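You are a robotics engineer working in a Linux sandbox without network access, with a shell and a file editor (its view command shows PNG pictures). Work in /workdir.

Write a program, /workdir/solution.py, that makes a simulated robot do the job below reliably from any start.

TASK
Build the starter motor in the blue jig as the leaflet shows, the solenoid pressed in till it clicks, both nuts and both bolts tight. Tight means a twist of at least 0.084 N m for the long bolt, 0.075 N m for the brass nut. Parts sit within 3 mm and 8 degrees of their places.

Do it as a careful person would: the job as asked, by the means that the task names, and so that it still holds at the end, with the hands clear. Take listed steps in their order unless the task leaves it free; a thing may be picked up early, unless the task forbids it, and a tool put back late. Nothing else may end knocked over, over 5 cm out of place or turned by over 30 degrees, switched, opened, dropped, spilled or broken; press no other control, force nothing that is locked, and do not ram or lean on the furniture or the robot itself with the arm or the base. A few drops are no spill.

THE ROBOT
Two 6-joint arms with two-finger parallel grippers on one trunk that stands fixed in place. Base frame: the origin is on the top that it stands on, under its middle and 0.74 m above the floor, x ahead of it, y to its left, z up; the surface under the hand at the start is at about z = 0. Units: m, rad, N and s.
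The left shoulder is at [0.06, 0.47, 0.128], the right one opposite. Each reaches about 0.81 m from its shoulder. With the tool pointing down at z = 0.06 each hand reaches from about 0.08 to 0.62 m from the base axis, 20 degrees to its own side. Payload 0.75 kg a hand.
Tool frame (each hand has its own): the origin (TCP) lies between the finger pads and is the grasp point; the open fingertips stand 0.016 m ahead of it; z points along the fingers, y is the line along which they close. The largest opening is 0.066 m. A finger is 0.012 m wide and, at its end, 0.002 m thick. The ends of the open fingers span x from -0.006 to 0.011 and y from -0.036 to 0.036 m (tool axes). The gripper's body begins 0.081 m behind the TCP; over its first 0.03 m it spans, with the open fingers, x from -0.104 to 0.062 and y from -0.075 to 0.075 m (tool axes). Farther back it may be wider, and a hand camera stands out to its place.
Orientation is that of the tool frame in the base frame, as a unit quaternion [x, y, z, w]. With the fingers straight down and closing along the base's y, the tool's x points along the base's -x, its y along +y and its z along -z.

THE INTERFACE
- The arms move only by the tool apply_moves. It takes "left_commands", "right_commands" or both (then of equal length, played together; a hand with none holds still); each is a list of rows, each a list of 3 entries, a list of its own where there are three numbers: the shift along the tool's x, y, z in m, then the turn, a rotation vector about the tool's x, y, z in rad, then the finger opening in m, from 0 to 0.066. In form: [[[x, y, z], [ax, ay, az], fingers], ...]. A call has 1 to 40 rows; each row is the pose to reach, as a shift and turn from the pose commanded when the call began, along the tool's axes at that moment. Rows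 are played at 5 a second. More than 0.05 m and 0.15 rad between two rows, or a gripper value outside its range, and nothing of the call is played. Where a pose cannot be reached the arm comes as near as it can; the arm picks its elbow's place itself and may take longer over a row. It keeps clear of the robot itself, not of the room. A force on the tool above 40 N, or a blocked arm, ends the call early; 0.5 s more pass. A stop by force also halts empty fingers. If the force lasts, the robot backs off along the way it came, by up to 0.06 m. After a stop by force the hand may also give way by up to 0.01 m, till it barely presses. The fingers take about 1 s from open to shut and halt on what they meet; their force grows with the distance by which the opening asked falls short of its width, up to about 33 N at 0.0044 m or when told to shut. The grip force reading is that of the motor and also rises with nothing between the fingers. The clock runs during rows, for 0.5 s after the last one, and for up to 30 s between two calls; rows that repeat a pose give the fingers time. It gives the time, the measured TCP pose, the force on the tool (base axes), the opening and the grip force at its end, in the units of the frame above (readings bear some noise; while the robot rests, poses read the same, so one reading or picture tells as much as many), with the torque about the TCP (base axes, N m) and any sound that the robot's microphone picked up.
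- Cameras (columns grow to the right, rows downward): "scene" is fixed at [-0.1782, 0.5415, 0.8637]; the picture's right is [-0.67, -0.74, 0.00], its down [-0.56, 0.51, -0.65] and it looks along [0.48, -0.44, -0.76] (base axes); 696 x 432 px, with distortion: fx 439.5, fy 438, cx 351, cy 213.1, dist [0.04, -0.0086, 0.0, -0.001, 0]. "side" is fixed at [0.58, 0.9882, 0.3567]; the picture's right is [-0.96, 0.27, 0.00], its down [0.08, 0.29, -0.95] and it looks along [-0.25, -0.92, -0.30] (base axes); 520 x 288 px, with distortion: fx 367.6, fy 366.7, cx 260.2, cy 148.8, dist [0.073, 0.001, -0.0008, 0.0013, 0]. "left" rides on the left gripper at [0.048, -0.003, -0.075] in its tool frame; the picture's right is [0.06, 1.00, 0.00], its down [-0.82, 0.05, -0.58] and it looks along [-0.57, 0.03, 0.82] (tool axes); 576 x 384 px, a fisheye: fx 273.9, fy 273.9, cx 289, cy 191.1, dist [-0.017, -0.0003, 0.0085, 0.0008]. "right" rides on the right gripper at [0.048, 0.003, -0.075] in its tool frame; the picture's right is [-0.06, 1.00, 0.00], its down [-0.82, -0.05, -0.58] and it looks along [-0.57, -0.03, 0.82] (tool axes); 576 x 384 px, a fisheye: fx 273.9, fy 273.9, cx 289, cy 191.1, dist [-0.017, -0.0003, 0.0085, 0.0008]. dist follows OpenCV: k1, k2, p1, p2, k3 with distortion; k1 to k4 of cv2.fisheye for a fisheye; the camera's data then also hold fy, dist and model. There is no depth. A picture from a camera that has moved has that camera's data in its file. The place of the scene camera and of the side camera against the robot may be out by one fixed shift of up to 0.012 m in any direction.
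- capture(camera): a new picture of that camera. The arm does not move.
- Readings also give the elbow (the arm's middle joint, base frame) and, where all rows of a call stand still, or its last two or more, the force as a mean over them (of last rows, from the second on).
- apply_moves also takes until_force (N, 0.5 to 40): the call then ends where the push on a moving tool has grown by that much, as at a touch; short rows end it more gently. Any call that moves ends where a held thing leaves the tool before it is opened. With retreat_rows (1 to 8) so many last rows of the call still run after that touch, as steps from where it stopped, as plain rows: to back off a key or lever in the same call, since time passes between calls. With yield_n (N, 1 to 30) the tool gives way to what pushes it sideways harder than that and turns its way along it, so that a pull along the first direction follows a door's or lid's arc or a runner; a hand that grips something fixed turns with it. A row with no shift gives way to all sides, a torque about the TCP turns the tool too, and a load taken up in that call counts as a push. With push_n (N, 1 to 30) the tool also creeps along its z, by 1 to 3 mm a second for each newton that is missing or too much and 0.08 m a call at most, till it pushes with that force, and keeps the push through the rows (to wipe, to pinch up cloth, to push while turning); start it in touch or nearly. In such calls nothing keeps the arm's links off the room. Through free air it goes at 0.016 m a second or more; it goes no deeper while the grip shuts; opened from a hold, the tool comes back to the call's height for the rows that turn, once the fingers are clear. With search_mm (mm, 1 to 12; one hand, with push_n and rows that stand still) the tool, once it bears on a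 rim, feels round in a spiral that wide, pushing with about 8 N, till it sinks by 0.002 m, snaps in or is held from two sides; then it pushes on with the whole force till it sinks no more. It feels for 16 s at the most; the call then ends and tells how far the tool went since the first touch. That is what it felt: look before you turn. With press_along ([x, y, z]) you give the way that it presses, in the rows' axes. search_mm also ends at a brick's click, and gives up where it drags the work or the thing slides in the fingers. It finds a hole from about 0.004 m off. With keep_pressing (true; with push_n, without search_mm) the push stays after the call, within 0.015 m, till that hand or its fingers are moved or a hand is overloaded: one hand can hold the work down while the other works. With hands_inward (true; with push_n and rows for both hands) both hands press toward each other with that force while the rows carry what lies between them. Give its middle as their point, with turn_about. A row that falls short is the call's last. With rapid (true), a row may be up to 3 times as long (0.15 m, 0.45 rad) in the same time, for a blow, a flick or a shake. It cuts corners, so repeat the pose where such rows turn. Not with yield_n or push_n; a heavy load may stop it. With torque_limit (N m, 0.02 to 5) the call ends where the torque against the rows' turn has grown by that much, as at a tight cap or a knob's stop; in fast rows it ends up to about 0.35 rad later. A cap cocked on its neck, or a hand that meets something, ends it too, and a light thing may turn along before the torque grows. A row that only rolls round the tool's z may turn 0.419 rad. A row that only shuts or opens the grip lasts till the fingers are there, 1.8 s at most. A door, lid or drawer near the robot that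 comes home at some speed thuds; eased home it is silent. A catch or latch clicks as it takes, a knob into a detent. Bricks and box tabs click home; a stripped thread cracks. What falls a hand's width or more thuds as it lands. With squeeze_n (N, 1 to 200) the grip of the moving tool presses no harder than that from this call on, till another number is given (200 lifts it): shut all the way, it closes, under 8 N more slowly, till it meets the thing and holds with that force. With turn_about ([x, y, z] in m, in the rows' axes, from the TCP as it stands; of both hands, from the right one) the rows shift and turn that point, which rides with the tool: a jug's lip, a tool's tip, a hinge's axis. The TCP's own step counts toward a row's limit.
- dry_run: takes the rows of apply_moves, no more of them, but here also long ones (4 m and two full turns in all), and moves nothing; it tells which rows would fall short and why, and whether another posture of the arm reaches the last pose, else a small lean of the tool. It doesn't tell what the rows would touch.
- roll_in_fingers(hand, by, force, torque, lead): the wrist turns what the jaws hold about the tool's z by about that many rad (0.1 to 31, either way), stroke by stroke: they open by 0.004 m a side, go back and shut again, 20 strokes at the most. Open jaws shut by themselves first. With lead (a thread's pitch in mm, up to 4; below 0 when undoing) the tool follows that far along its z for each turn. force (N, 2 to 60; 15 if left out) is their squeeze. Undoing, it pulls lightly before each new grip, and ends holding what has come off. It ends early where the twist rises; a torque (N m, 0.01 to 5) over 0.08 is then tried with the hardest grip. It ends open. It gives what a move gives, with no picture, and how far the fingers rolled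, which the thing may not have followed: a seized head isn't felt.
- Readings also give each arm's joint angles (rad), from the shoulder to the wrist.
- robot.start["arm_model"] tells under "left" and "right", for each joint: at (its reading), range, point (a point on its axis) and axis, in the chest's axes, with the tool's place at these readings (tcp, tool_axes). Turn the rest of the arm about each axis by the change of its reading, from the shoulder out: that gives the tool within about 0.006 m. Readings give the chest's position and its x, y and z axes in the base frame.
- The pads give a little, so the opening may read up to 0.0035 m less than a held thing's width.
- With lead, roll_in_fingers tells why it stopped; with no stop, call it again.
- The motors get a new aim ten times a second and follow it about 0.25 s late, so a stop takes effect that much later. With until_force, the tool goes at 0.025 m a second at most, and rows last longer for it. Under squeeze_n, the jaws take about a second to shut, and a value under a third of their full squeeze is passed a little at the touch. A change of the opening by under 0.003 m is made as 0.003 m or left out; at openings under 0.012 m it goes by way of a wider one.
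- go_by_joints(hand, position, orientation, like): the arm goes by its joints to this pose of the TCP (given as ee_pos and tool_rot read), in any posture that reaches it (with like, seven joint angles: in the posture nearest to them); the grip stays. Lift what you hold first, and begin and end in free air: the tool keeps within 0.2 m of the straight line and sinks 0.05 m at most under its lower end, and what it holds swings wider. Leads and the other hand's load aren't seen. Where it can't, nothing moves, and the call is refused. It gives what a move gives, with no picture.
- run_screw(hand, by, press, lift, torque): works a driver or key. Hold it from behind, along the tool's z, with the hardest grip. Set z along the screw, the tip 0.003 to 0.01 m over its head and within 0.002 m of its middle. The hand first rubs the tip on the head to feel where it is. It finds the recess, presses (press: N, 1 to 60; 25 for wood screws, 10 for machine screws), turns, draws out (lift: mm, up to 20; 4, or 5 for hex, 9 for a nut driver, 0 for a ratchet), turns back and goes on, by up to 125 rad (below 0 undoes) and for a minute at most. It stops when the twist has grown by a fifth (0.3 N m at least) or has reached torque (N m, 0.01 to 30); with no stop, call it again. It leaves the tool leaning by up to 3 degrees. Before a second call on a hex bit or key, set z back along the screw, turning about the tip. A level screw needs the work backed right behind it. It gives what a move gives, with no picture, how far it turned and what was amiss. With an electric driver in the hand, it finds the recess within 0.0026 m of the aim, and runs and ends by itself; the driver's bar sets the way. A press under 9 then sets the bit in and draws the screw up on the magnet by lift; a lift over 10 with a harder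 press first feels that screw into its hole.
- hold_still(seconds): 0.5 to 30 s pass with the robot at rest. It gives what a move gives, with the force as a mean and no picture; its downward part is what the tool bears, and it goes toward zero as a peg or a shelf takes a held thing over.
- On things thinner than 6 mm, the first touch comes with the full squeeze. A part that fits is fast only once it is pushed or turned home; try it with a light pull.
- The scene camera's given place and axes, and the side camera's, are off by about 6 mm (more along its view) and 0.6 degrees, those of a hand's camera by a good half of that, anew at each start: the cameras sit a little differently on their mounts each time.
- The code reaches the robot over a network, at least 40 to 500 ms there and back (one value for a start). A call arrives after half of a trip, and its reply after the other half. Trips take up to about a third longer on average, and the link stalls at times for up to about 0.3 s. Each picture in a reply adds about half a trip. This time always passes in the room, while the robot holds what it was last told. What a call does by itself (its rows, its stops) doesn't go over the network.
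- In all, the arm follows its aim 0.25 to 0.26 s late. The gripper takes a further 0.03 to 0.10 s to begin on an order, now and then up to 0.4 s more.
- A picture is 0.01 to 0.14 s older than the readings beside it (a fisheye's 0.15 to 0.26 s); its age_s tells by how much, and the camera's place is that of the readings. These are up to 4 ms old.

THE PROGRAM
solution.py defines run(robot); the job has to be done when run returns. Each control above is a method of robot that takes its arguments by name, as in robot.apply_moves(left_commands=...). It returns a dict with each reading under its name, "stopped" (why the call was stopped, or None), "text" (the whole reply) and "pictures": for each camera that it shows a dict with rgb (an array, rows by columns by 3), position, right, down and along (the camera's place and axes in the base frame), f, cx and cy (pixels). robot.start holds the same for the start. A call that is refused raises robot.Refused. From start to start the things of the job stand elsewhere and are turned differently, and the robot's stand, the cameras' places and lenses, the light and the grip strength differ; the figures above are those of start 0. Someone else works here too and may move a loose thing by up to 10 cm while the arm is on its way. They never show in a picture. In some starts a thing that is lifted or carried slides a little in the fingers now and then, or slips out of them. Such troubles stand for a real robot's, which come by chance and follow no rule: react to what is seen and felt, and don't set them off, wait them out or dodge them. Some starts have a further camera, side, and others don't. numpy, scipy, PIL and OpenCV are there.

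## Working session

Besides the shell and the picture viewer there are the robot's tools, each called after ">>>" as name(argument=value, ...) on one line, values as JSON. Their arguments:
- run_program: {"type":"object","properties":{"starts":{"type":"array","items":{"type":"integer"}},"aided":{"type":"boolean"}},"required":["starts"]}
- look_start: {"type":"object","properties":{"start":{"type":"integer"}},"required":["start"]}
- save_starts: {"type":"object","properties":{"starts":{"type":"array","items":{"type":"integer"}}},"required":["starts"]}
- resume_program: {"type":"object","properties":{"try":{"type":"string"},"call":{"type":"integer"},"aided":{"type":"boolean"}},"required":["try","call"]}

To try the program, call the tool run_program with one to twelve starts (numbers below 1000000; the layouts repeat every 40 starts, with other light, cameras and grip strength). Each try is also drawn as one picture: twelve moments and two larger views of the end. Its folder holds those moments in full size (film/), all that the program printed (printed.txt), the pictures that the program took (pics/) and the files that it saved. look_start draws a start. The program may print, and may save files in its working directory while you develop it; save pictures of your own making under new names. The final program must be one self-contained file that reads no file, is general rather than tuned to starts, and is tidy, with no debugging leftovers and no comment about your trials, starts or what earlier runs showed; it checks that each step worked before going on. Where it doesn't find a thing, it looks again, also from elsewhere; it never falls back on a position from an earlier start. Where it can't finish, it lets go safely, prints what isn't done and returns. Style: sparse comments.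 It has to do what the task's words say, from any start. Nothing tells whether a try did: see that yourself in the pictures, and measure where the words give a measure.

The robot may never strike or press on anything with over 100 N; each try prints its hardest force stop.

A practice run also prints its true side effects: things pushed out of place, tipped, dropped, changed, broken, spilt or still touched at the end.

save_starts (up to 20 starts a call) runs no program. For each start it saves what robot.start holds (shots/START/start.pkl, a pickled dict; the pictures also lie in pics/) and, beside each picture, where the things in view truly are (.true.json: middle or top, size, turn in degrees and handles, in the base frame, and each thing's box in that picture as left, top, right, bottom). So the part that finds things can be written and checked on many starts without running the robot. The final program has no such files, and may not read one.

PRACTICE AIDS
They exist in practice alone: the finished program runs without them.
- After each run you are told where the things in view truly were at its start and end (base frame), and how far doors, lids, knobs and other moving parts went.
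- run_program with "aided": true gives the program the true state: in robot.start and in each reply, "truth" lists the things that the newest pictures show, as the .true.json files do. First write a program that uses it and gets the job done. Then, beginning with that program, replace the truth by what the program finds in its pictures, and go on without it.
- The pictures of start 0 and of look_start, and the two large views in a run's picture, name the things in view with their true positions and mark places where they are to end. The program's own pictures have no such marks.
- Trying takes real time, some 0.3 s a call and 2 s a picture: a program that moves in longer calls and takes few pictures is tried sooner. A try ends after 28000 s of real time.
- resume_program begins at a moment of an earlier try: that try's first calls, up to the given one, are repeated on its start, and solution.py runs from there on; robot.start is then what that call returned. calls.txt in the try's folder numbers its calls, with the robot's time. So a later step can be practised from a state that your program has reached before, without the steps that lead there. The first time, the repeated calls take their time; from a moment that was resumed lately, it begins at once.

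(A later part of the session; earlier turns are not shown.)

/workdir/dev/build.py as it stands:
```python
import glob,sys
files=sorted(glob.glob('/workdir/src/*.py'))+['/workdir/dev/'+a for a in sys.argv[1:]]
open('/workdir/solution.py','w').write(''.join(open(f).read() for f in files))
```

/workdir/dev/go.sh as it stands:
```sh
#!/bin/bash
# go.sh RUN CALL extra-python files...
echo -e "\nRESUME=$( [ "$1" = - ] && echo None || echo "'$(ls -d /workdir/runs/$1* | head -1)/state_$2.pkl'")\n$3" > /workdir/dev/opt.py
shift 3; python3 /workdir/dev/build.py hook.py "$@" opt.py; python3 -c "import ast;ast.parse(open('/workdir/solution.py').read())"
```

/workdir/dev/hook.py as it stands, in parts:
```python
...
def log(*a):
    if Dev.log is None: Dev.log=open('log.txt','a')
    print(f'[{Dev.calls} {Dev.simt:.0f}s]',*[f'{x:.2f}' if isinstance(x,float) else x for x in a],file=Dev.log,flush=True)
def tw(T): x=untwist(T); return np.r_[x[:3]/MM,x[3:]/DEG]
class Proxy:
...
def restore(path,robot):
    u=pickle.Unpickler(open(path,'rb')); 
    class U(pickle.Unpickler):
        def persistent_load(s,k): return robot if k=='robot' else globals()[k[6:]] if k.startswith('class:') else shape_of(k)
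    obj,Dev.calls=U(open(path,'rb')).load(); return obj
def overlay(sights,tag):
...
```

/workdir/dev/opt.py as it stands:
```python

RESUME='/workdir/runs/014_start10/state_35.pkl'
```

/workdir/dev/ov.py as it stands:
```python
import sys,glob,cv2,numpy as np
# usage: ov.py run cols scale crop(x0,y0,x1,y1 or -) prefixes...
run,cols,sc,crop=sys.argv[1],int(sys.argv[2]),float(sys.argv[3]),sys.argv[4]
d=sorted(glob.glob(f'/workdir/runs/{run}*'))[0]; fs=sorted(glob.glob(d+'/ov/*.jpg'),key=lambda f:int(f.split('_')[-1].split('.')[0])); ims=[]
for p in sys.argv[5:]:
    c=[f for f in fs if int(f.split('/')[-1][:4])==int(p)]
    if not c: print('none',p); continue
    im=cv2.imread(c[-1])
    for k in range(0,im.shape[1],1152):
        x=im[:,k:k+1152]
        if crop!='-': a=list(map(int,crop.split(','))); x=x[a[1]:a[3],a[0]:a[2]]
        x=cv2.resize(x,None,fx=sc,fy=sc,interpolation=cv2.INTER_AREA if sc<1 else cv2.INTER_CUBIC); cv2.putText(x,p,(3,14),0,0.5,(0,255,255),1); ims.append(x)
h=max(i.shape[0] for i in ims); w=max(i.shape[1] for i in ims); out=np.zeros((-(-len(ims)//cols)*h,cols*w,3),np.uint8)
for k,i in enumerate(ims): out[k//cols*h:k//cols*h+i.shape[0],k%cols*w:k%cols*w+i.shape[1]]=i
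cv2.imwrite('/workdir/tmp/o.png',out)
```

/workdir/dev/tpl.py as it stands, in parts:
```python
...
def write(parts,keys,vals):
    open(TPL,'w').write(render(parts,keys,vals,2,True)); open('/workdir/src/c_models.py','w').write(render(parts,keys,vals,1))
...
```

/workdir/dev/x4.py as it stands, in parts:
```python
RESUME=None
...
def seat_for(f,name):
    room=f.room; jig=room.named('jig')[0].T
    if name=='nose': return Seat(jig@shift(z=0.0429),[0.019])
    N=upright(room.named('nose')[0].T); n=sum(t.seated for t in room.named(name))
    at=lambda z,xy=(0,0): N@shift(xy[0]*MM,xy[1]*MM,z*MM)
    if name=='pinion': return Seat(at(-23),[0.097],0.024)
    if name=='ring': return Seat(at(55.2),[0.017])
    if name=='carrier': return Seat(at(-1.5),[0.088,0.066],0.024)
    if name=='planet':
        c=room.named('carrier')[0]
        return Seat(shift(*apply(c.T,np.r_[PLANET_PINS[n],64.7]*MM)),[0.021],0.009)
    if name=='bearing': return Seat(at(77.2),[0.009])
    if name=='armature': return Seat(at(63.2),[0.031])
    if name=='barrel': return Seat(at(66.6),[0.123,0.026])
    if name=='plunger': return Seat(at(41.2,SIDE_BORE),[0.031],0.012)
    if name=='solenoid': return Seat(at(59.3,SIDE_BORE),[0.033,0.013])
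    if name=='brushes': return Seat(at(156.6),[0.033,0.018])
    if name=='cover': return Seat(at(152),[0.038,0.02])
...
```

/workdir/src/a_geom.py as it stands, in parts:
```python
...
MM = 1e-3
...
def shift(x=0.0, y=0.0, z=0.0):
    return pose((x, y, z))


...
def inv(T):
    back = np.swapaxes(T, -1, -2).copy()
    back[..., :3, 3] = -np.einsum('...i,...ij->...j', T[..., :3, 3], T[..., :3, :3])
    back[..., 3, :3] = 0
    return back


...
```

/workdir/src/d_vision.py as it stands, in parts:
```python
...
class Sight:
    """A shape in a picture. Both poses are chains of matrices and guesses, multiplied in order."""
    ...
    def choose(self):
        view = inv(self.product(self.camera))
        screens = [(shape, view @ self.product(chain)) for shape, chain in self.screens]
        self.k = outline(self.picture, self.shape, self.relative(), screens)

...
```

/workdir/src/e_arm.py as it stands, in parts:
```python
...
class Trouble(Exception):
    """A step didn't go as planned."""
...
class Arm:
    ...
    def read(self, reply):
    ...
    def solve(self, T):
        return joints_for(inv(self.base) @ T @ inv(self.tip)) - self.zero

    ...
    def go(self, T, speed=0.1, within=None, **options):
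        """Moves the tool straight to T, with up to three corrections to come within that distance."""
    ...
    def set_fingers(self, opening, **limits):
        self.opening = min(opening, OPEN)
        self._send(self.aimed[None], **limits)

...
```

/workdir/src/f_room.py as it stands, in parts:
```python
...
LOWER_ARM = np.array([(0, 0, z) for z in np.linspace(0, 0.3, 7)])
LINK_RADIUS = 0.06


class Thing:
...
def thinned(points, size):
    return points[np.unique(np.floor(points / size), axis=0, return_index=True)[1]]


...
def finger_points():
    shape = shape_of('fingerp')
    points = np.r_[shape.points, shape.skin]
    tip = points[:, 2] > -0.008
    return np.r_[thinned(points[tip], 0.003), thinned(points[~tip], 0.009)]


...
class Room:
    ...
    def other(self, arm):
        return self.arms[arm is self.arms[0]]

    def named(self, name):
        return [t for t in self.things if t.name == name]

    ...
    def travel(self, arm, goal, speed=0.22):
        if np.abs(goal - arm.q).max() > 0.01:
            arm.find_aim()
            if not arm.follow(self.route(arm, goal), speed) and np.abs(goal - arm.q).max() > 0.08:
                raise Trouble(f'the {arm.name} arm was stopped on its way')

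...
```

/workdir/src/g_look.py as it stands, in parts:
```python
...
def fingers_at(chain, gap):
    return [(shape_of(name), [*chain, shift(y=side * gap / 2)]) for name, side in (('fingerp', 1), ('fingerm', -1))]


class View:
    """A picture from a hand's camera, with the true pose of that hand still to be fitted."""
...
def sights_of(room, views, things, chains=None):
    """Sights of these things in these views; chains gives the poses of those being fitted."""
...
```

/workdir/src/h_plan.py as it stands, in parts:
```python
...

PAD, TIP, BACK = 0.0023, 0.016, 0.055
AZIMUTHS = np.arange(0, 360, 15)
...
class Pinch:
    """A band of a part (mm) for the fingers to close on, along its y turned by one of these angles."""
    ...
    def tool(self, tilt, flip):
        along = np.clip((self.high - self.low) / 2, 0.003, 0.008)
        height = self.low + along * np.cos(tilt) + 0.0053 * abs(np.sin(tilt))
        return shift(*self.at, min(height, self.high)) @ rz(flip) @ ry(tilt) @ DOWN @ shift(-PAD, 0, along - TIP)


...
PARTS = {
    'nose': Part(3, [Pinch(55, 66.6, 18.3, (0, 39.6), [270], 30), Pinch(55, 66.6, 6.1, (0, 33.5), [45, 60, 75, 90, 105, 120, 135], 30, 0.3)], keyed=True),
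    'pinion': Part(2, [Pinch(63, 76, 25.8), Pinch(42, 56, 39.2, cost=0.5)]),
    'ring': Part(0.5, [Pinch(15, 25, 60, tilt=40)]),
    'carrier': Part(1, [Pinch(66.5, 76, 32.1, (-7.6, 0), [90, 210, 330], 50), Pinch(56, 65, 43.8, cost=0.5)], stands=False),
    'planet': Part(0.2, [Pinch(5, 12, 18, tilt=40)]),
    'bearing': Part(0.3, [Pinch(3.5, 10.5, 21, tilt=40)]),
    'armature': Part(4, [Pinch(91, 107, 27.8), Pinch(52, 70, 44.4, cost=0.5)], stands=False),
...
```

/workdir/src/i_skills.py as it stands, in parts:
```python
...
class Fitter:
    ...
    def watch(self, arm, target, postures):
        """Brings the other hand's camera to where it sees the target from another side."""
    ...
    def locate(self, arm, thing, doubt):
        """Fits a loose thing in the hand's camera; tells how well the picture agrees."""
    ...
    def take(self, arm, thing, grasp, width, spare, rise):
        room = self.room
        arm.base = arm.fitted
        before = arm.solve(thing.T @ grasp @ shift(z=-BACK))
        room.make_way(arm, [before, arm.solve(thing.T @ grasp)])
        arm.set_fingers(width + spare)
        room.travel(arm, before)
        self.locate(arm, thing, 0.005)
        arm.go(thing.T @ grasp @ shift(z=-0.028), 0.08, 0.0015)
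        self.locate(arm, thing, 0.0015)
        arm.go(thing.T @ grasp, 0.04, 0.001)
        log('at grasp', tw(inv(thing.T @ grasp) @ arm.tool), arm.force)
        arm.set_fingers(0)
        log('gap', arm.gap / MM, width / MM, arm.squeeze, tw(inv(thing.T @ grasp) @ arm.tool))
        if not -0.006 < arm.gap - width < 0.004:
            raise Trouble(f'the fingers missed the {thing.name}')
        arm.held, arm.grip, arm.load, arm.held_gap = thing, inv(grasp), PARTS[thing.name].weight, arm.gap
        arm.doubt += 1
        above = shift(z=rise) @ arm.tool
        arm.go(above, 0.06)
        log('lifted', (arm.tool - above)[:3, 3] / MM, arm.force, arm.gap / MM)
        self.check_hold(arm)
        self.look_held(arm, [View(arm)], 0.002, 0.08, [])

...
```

```bash
cd /workdir; python3 - <<'E'
s=open('src/f_room.py').read()
s=s.replace('''    points = np.r_[shape.points, shape.skin]
    tip = points[:, 2] > -0.008
    return np.r_[thinned(points[tip], 0.003), thinned(points[~tip], 0.009)]''','''    points = np.r_[shape.points, shape.skin]
    tip = points[:, 2] > -0.008
    pad = [(x, y, z) for x in np.linspace(PAD - PAD_HALF, PAD + PAD_HALF, 5) for y in (0, 0.003) for z in TIP - np.arange(3) * 0.0035]
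    return np.r_[pad, thinned(points[tip], 0.0035), thinned(points[~tip], 0.009)]''')
s=s.replace("LINK_RADIUS = 0.06\n","LINK_RADIUS = 0.06\nPAD, PAD_HALF, TIP = 0.0014, 0.007, 0.0178\n")
open('src/f_room.py','w').write(s)
s=open('src/h_plan.py').read()
s=s.replace("PAD, TIP, BACK = 0.0023, 0.016, 0.055","BACK = 0.055").replace("0.0053 * abs","PAD_HALF * abs").replace("min(height, self.high))","height)")
s=s.replace("Pinch(66.5, 76, 32.1","Pinch(66.7, 76, 32.1").replace("Pinch(5, 12, 18,","Pinch(4, 12, 18,").replace("Pinch(3.5, 10.5","Pinch(3, 10.5").replace("Pinch(15, 25, 60","Pinch(14, 25, 60")
open('src/h_plan.py','w').write(s)
s=open('src/i_skills.py').read()
s=s.replace('''        arm.go(thing.T @ grasp, 0.04, 0.001)
        log('at grasp', tw(inv(thing.T @ grasp) @ arm.tool), arm.force)
        arm.set_fingers(0)
        log('gap', arm.gap / MM, width / MM, arm.squeeze, tw(inv(thing.T @ grasp) @ arm.tool))
        if not -0.006 < arm.gap - width < 0.004:
            raise Trouble(f'the fingers missed the {thing.name}')
''','''        for height in (0, 0.0015, 0.003):
            arm.go(shift(z=height) @ thing.T @ grasp, 0.04, 0.001)
            log('at grasp', tw(inv(thing.T @ grasp) @ arm.tool), arm.force)
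            arm.set_fingers(0)
            log('gap', arm.gap / MM, width / MM, arm.squeeze, tw(inv(thing.T @ grasp) @ arm.tool))
            if arm.gap < width + 0.004:
                break
            arm.set_fingers(width + spare)
        if not -0.004 < arm.gap - width < 0.004:
            raise Trouble(f'the fingers missed the {thing.name}')
''')
open('src/i_skills.py','w').write(s)
s=open('dev/x4.py').read()
s=s.replace("at(-23)","at(-22.8)").replace("at(55.2)","at(55.6)").replace("at(-1.5)","at(-1.1)").replace("at(77.2)","at(77.6)").replace("at(63.2)","at(63.6)")
open('dev/x4.py','w').write(s)
E
dev/go.sh 016 141 "STOP=12" x4.py
```

```text
(no output)
```

>>> resume_program(try="016_start10", call=141, aided=true)

```text
start 10: the program ran to its end; ended at 391 s after 161 calls; force stops 0; side effects: none; picture: runs/019_start10/film.png
truly, at the start (base frame, m): nose casting middle [0.315, 0.212, 0.035], turned -102.0 degrees; pinion clutch middle [0.567, 0.224, 0.038], turned -176.0 degrees; ring gear middle [0.583, 0.362, 0.013], turned -61.0 degrees; planet carrier middle [0.252, 0.357, 0.038], turned 127.0 degrees; planet gear middle [0.239, 0.086, 0.006], turned -24.0 degrees; planet gear middle [0.184, 0.111, 0.006], turned 162.0 degrees; planet gear middle [0.206, 0.251, 0.006], turned 96.0 degrees; bearing plate middle [0.442, 0.015, 0.005], turned 166.0 degrees; armature middle [0.472, 0.42, 0.06], turned -100.0 degrees; magnet barrel middle [0.583, -0.402, 0.045], turned 69.0 degrees; solenoid plunger middle [0.224, -0.331, 0.022], turned -32.0 degrees; brush plate middle [0.252, -0.21, 0.016], turned -154.0 degrees; brush cover middle [0.19, -0.082, 0.02], turned -88.0 degrees; new solenoid middle [0.398, -0.414, 0.026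], turned 106.0 degrees; long bolt middle [0.478, -0.195, 0.071], turned -111.0 degrees; long bolt middle [0.463, -0.236, 0.071], turned -111.0 degrees
truly, at the end (base frame, m): nose casting middle [0.323, -0.044, 0.079], turned -90.0 degrees; ring gear middle [0.325, -0.03, 0.111], turned 89.0 degrees; planet carrier middle [0.325, -0.029, 0.08], turned -8.0 degrees; planet gear middle [0.327, -0.014, 0.113], turned 47.0 degrees; planet gear middle [0.311, -0.035, 0.113], turned -124.0 degrees; planet gear middle [0.337, -0.039, 0.113], turned -113.0 degrees; bearing plate middle [0.442, 0.013, 0.005], turned 166.0 degrees; armature middle [0.472, 0.42, 0.06], turned -100.0 degrees; magnet barrel middle [0.583, -0.402, 0.045], turned 69.0 degrees; solenoid plunger middle [0.224, -0.331, 0.022], turned -32.0 degrees; brush plate middle [0.252, -0.21, 0.016], turned -154.0 degrees; brush cover middle [0.19, -0.082, 0.02], turned -88.0 degrees; new solenoid middle [0.398, -0.414, 0.026], turned 106.0 degrees; long bolt middle [0.478, -0.195, 0.071], turned -111.0 degrees; long bolt middle [0.463, -0.236, 0.071], turned -111.0 degrees; brass nut middle [0.294, -0.411, 0.005], turned 99.0 degrees
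Traceback (most recent call last):
  File "solution.py", line 1642, in run
    try: f.fit_part(thing,seat_for(f,name))
         ~~~~~~~~~~^^^^^^^^^^^^^^^^^^^^^^^^
  File "solution.py", line 1533, in fit_part
    self.take(arm, thing, part.tools[k], part.widths[k], spare, 0.03)
    ~~~~~~~~~^^^^^^^^^^^^^^^^^^^^^^^^^^^^^^^^^^^^^^^^^^^^^^^^^^^^^^^^
  File "solution.py", line 1402, in take
    raise Trouble(f'the fingers missed the {thing.name}')
<run_path>.Trouble: the fingers missed the bearing
```

```bash
cd /workdir; grep -v "lower\|locate\|at grasp" runs/019*/log.txt | cut -c1-170
```

```text
[141 0s] CHECKPOINT carrier 141 real 1 wait 0 cpu 1
[141 0s] plan left 315 43 2.30 (np.int64(6), np.int64(7)) -0.40 [ 0. 20.]
[151 215s] gap 31.50 32.10 32.70 [ 0.3 -0.3  1.2  0.3  0.1  0.1]
[152 216s] lifted [0.5 1.8 1.5] [ 0.2 -0.4 -4.9] 31.50
[153 216s] held carrier [-1.5 -1.9  1.8 -1.5  1.1 -0.5] 0.71/0.00 tool [ 0.  0. -0.  0.  0.  0.]
[153 216s] insert 0.50 [18.  6.]
[162 230s] held carrier [ 1.1 -2.8 -1.7 -2.3 -0.8  0.1] 0.64/0.64 0.60/0.67 tool [ 2.   0.2  1.   0.2 -0.4 -0. ]
[162 230s]   gate [ 1.9 -4.8  0.7] [-2.  -1.2  0.1]
[168 234s] held carrier [-0.   0.  -0.3 -0.1 -0.  -0.1] 0.66/0.64 0.60/0.66 tool [-0.3 -0.  -0.3 -0.2 -0.1  0.1]
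[168 234s]   gate [-0.4  0.1  1. ] [-0.1  0.1 -0.3]
[176 241s] held carrier [ 0.1 -0.3  0.1 -0.2 -0.   0.1] 0.64/0.63 0.60/0.67 tool [-0.1 -0.1 -0.2  0.1  0.2  0.1]
[176 241s]   gate [ 0.9 -1.2 -2.8] [-0.2  0.2 -0.1]
[185 250s] held carrier [-0.5  0.5 -0.1  0.3  0.4  0. ] 0.69/0.59 0.48/0.66 tool [-0.6  0.  -0.6 -0.1  0.3 -0. ]
[185 250s] down [-0.  -0.1 18.5 -0.2  0.3 -0.1]
[190 254s] inspect carrier [ 0.3  0.   0.1 -0.4  0.1  0.8] 0.57 0.55
[190 254s] TRUTH [([0.325, -0.03, 0.08], -8.0, 0)]
[190 254s] CHECKPOINT planet 190 real 61 wait 55 cpu 6
[190 254s] plan left 144 0 -inf (np.int64(0), np.int64(0)) -0.80 [ 0. 20.]
[190 254s] plan right 67 18 1.86 (np.int64(2), np.int64(1)) -0.60 [ 0. 20.]
[201 272s] gap 17.10 18.00 33.00 [ 1.2 -0.8  0.4  0.2  0.3 -0.1]
[202 274s] lifted [ 0.1 -1.  -9.4] [-0.2  0.3 -4.3] 17.10
[203 274s] held planet [ 3.2  1.4 -0.4  0.5 -0.9 -0.1] 0.47/0.00 tool [0. 0. 0. 0. 0. 0.]
[203 274s] insert 1.10 [9. 6.]
[210 287s] held planet [-0.5  0.5 -0.1 -0.5 -0.8  0.1] 0.42/0.52 0.59/0.56 tool [ 0.6 -1.6 -0.1 -0.5  0.4  0.2]
[210 287s]   gate [-0.4 -1.   1. ] [-0.4 -0.5  0.2]
[216 292s] held planet [-0.5 -0.1  0.4  0.6  0.6  0.1] 0.41/0.52 0.48/0.55 tool [-0.1  0.1  0.1  0.2  0.2  0.1]
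[216 292s] down [ 0.7 -0.7 12.1  0.5  0.5  0. ]
[221 296s] inspect planet [-0.4 -0.2  0.3  0.3  4.9 -0.2] 0.56 0.53
[221 296s] TRUTH [([0.327, -0.014, 0.113], 47.0, 0)]
[221 296s] CHECKPOINT planet 221 real 102 wait 91 cpu 10
[221 296s] plan left 172 63 1.89 (np.int64(0), np.int64(1)) -0.60 [ 0. 20.]
[221 296s] plan right 52 0 -inf (np.int64(0), np.int64(0)) -0.80 [0. 0.]
[230 311s] gap 17.10 18.00 32.60 [ 0.3  0.   0.6 -0.1 -0.1  0.1]
[231 312s] lifted [ 0.3 -0.7  0.1] [ 1.5 -1.1 -5. ] 16.90
[232 312s] held planet [ 1.5  0.1 -0.7 -0.6 -0.3  0. ] 0.54/0.00 tool [0. 0. 0. 0. 0. 0.]
[232 312s] insert 0.71 [9. 6.]
[238 323s] held planet [-0.2  0.1 -0.1  1.8  0.9 -0.4] 0.54/0.53 0.49/0.66 tool [-0.6 -0.4  0.3 -0.3  0.2 -0.1]
[238 323s]   gate [-0.3 -1.  -0.1] [ 1.8  1.1 -0.4]
[243 327s] held planet [-0.1  0.1  0.   0.5  0.2  0.2] 0.52/0.51 0.55/0.67 tool [ 0.1 -0.1  0.8  0.  -0.  -0.1]
[243 327s]   gate [ 0.5  0.1 -1.4] [0.3 0.1 0.3]
[251 333s] held planet [ 0.6  0.2 -0.3 -0.4  0.2  0.1] 0.56/0.50 0.55/0.69 tool [-0.1  0.  -0.6 -0.  -0.   0.1]
[251 333s] down [ 0.1  0.2  9.1 -0.6  0.3  0.2]
[256 337s] inspect planet [-0.6 -0.5  0.3  0.4  2.   0.4] 0.53 0.63
[256 337s] TRUTH [([0.327, -0.014, 0.113], 47.0, 0), ([0.311, -0.035, 0.113], -124.0, 0)]
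[256 337s] CHECKPOINT planet 256 real 139 wait 125 cpu 14
[256 337s] plan left 191 123 2.15 (np.int64(5), np.int64(1)) -0.60 [ 0. 20.]
[266 350s] gap 16.90 18.00 33.00 [ 0.1 -0.3  0.4 -0.1  0.   0.1]
[267 352s] lifted [ 1.1 -0.6  1.1] [ 0.3 -0.2 -4.5] 16.90
[268 352s] held planet [-0.   0.9 -0.3  0.   0.1 -0.1] 0.55/0.00 tool [0. 0. 0. 0. 0. 0.]
[268 352s] insert 0.96 [9. 6.]
[276 363s] held planet [ 0.4 -0.7  0.2 -0.2 -0.2 -0.1] 0.49/0.49 0.53/0.62 tool [-0.1 -1.5 -0.8 -0.5 -0.1 -0. ]
[276 363s]   gate [ 1.9 -0.8 -0.3] [0.1 0.  0.2]
[281 366s] held planet [-0.5  0.2 -0.1 -0.3  0.6  0.1] 0.52/0.48 0.52/0.63 tool [0.2 0.6 0.6 0.1 0.2 0.1]
[281 366s]   gate [-0.6  0.7 -0.1] [-0.4  0.6 -0.1]
[287 370s] held planet [ 0.3  0.2  0.1  1.   0.3 -0.1] 0.49/0.48 0.51/0.64 tool [-0.2 -0.4  0.4  0.1  0.3  0.2]
[287 370s] down [ 0.5  0.8 11.1  0.9  0.4 -0.3]
[292 375s] inspect planet [ 0.4 -0.5  0.2 -1.2 -0.1 -0.1] 0.70 0.58
[292 375s] TRUTH [([0.327, -0.014, 0.113], 47.0, 0), ([0.311, -0.035, 0.113], -124.0, 0), ([0.337, -0.039, 0.113], -113.0, 0)]
[292 375s] CHECKPOINT bearing 292 real 173 wait 156 cpu 17
[292 375s] plan left 30 30 3.00 (np.int64(20), np.int64(5)) -0.20 [ 0. 20.]
[292 375s] plan right 10 10 2.96 (np.int64(16), np.int64(3)) -0.20 [ 0. 20.]
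[302 391s] gap 0.00 21.00 19.80 [ 3.5 -1.  -5.7  0.2  0.4 -0.1]
[302 391s] TROUBLE the fingers missed the bearing
```

```bash
cd /workdir; tail -8 runs/019*/log.txt | cut -c1-170; ls runs/019*/ov | tail -2; python3 dev/ov.py 019 2 0.5 - 295 298; python3 - <<'E'
import cv2,numpy as np,glob
a=cv2.imread('/workdir/tmp/o.png'); f=cv2.imread(glob.glob('/workdir/runs/019*/film.png')[0])[600:]
cv2.imwrite('/workdir/tmp/o.png',np.vstack([np.pad(a,((0,0),(0,1280-a.shape[1]),(0,0))),f]))
E
```

```text
[292 375s] CHECKPOINT bearing 292 real 173 wait 156 cpu 17
[292 375s] plan left 30 30 3.00 (np.int64(20), np.int64(5)) -0.20 [ 0. 20.]
[292 375s] plan right 10 10 2.96 (np.int64(16), np.int64(3)) -0.20 [ 0. 20.]
[295 383s] locate bearing [-1.9  1.4 -0.2] [ 2.8 -4.5  0.1] tool [ 1.1 -0.2  0.8  0.5 -0.2  0.1] 0.75
[297 385s] locate bearing [-0.7 -0.4  0.4] [0.1 0.  0.1] tool [ 0.1 -0.3  0.7 -0.  -0.2 -0. ] 0.71
[301 389s] at grasp [ 0.4  0.1  0.  -0.   0.  -0.2] [-0.1 -0.5 -3.2]
[302 391s] gap 0.00 21.00 19.80 [ 3.5 -1.  -5.7  0.2  0.4 -0.1]
[302 391s] TROUBLE the fingers missed the bearing
0295_29.jpg
0297_30.jpg
none 298
```

View /workdir/tmp/o.png

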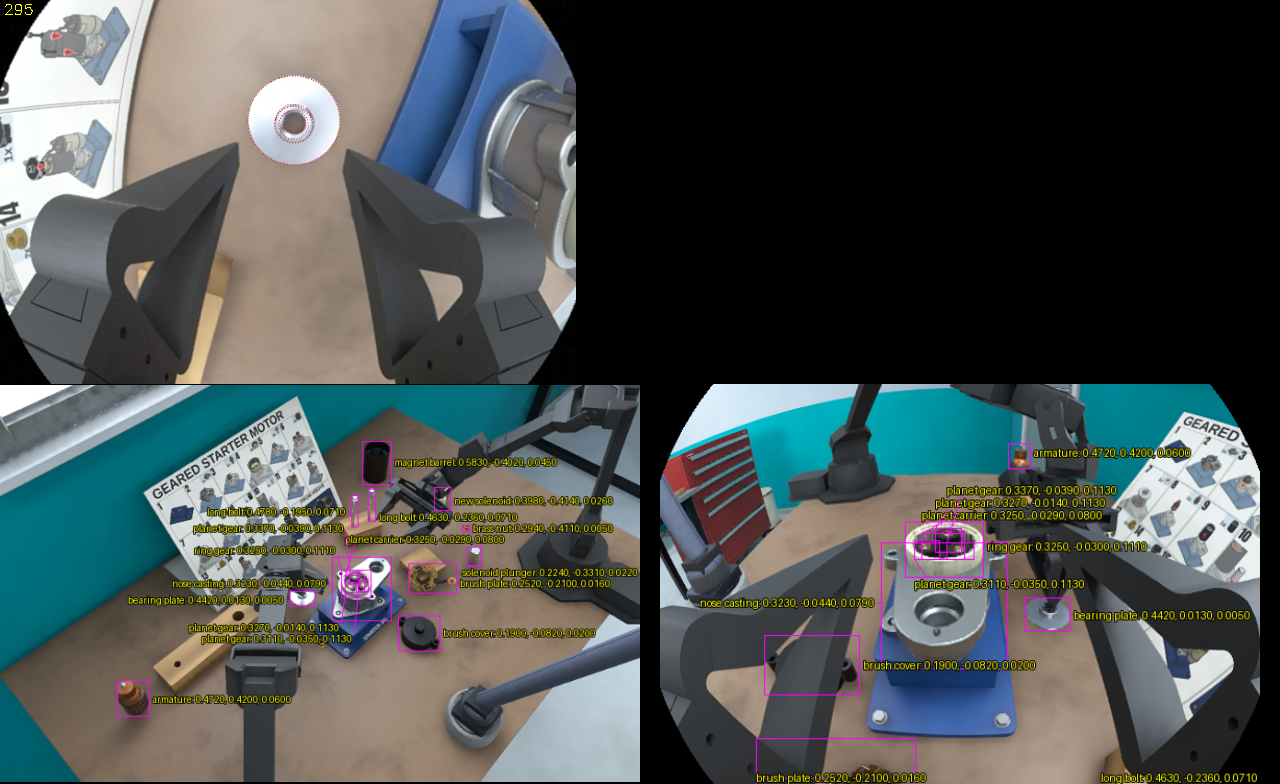

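```bash
cd /workdir; cat > dev/x5.py <<'E'

def side(f,arm,tag):
    v=View(f.room.other(arm)); ss=sights_of(f.room,[v],[t for t in f.room.things if t.name==tag]); ss+=[Sight(v.picture,v.camera,sh,ch) for sh,ch in fingers_at([arm.tool],arm.gap)]
    for s in ss: s.choose()
    overlay(ss,'')
def run(robot):
    robot=Proxy(robot)
    try:
        f=restore(RESUME,robot); room=f.room; arm=room.arms[0]; thing=room.named('bearing')[0]; part=PARTS['bearing']; grasp=part.tools[20,5]
        arm.base=arm.fitted; arm.set_fingers(0.04); room.travel(arm,arm.solve(thing.T@grasp@shift(z=-BACK))); f.locate(arm,thing,0.005)
        f.watch(arm,thing.middle,[arm.q,arm.solve(thing.T@grasp)])
        for dz,kw in ((0,{}),(-0.002,{}),(0,{'squeeze_n':10})):
            arm.set_fingers(0.04); arm.go(thing.T@grasp@shift(z=-0.03),0.05); f.locate(arm,thing,0.003)
            arm.go(shift(z=dz)@thing.T@grasp,0.04,0.001); side(f,arm,'bearing')
            for g in (0.024,0.02,0.016,0.0):
                arm.set_fingers(g,**kw); log(dz,kw,g,arm.gap/MM,arm.squeeze,tw(inv(thing.T@grasp)@arm.tool),arm.force)
                if g==0.02: side(f,arm,'bearing')
            side(f,arm,'bearing')
    except Exception: traceback.print_exc(file=sys.stdout)
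E
dev/go.sh 019 292 "" x4.py x5.py
```

```text
(no output)
```

>>> resume_program(try="019_start10", call=292, aided=true)

```text
start 10: the program ran to its end; ended at 426 s after 47 calls; force stops 0; side effects: st baffle is still touched; picture: runs/020_start10/film.png
truly, at the start (base frame, m): nose casting middle [0.315, 0.212, 0.035], turned -102.0 degrees; pinion clutch middle [0.567, 0.224, 0.038], turned -176.0 degrees; ring gear middle [0.583, 0.362, 0.013], turned -61.0 degrees; planet carrier middle [0.252, 0.357, 0.038], turned 127.0 degrees; planet gear middle [0.239, 0.086, 0.006], turned -24.0 degrees; planet gear middle [0.184, 0.111, 0.006], turned 162.0 degrees; planet gear middle [0.206, 0.251, 0.006], turned 96.0 degrees; bearing plate middle [0.442, 0.015, 0.005], turned 166.0 degrees; armature middle [0.472, 0.42, 0.06], turned -100.0 degrees; magnet barrel middle [0.583, -0.402, 0.045], turned 69.0 degrees; solenoid plunger middle [0.224, -0.331, 0.022], turned -32.0 degrees; brush plate middle [0.252, -0.21, 0.016], turned -154.0 degrees; brush cover middle [0.19, -0.082, 0.02], turned -88.0 degrees; new solenoid middle [0.398, -0.414, 0.026], turned 106.0 degrees; long bolt middle [0.478, -0.195, 0.071], turned -111.0 degrees; long bolt middle [0.463, -0.236, 0.071], turned -111.0 degrees
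truly, at the end (base frame, m): nose casting middle [0.323, -0.044, 0.079], turned -90.0 degrees; ring gear middle [0.325, -0.03, 0.111], turned 90.0 degrees; planet carrier middle [0.325, -0.029, 0.08], turned -8.0 degrees; planet gear middle [0.327, -0.014, 0.113], turned 49.0 degrees; planet gear middle [0.31, -0.035, 0.113], turned -128.0 degrees; planet gear middle [0.337, -0.038, 0.113], turned -113.0 degrees; bearing plate middle [0.443, 0.013, 0.005], turned 166.0 degrees; armature middle [0.472, 0.42, 0.06], turned -100.0 degrees; magnet barrel middle [0.583, -0.402, 0.045], turned 69.0 degrees; solenoid plunger middle [0.224, -0.331, 0.022], turned -32.0 degrees; brush plate middle [0.252, -0.21, 0.016], turned -154.0 degrees; brush cover middle [0.19, -0.082, 0.02], turned -88.0 degrees; new solenoid middle [0.398, -0.414, 0.026], turned 106.0 degrees; long bolt middle [0.478, -0.195, 0.071], turned -111.0 degrees; long bolt middle [0.463, -0.236, 0.071], turned -111.0 degrees; brass nut middle [0.294, -0.411, 0.005], turned 99.0 degrees
```

```bash
cd /workdir; cat runs/020*/log.txt | cut -c1-170; ls runs/020*/ov
```

```text
[295 384s] locate bearing [-1.1  1.1  1.4] [ 3.  -4.1  0.2] tool [ 1.  -0.3  1.3  0.4 -0.1  0.1] 0.73
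[300 394s] locate bearing [-0.5  0.3  0.4] [ 0.  -0.1 -0.1] tool [ 0.1  0.  -0.4  0.1 -0.1  0. ] 0.71
[306 400s] 0 {} 0.02 23.80 0.20 [-1.   0.3  0.1 -0.1 -0.3 -0.2] [ 2.9 -1.6 -1.5]
[307 400s] 0 {} 0.02 21.60 5.30 [-0.8  0.4 -0.1 -0.1 -0.3 -0.2] [ 2.5 -2.3  0.2]
[309 402s] 0 {} 0.02 20.80 32.30 [-0.8  0.4 -0.3 -0.1 -0.3 -0.2] [ 1.7 -2.1 -0.6]
[310 402s] 0 {} 0.00 20.80 31.90 [-0.7  0.7 -0.4 -0.1 -0.3 -0.2] [ 2.  -2.5  0.3]
[314 405s] locate bearing [-0.1  0.2 -0.7] [ 0.5 -0.3  0.1] tool [ 0.3 -0.2  0.5  0.1 -0.  -0. ] 0.70
[320 411s] -0.00 {} 0.02 24.00 0.00 [1.3 1.3 1.4 0.  0.  0.2] [-2.7  2.5  1.2]
[321 412s] -0.00 {} 0.02 21.50 8.50 [1.2 1.3 1.5 0.  0.  0.2] [0.3 1.6 2.6]
[323 413s] -0.00 {} 0.02 21.00 31.80 [1.2 1.3 1.5 0.  0.  0.2] [-0.8  1.   3.1]
[324 414s] -0.00 {} 0.00 21.00 31.00 [1.2 1.3 1.5 0.  0.  0.2] [-1.1  2.   3.8]
[328 417s] locate bearing [0.1 0.  0.5] [-1.3  0.1 -0. ] tool [-0.5  0.7 -0.2 -0.1  0.   0. ] 0.75
[334 423s] 0 {'squeeze_n': 10} 0.02 25.00 0.00 [-0.4  0.6 -1.  -0.2 -0.1  0.2] [-6.9  7.4 -0.5]
[335 424s] 0 {'squeeze_n': 10} 0.02 21.50 8.00 [ 0.6  0.1 -0.6  0.1  0.2 -0.2] [ 3.5 -3.   3.9]
[337 425s] 0 {'squeeze_n': 10} 0.02 21.50 7.60 [ 0.6  0.1 -0.6  0.1  0.2 -0.2] [ 2.8 -3.4  4.6]
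[338 426s] 0 {'squeeze_n': 10} 0.00 21.50 7.80 [ 0.6  0.1 -0.6  0.1  0.2 -0.2] [ 3.4 -4.   4.6]
0295_1.jpg
0300_2.jpg
0305_3.jpg
0308_4.jpg
0311_5.jpg
0314_6.jpg
0319_7.jpg
0322_8.jpg
0325_9.jpg
0328_10.jpg
0333_11.jpg
0336_12.jpg
0339_13.jpg
```

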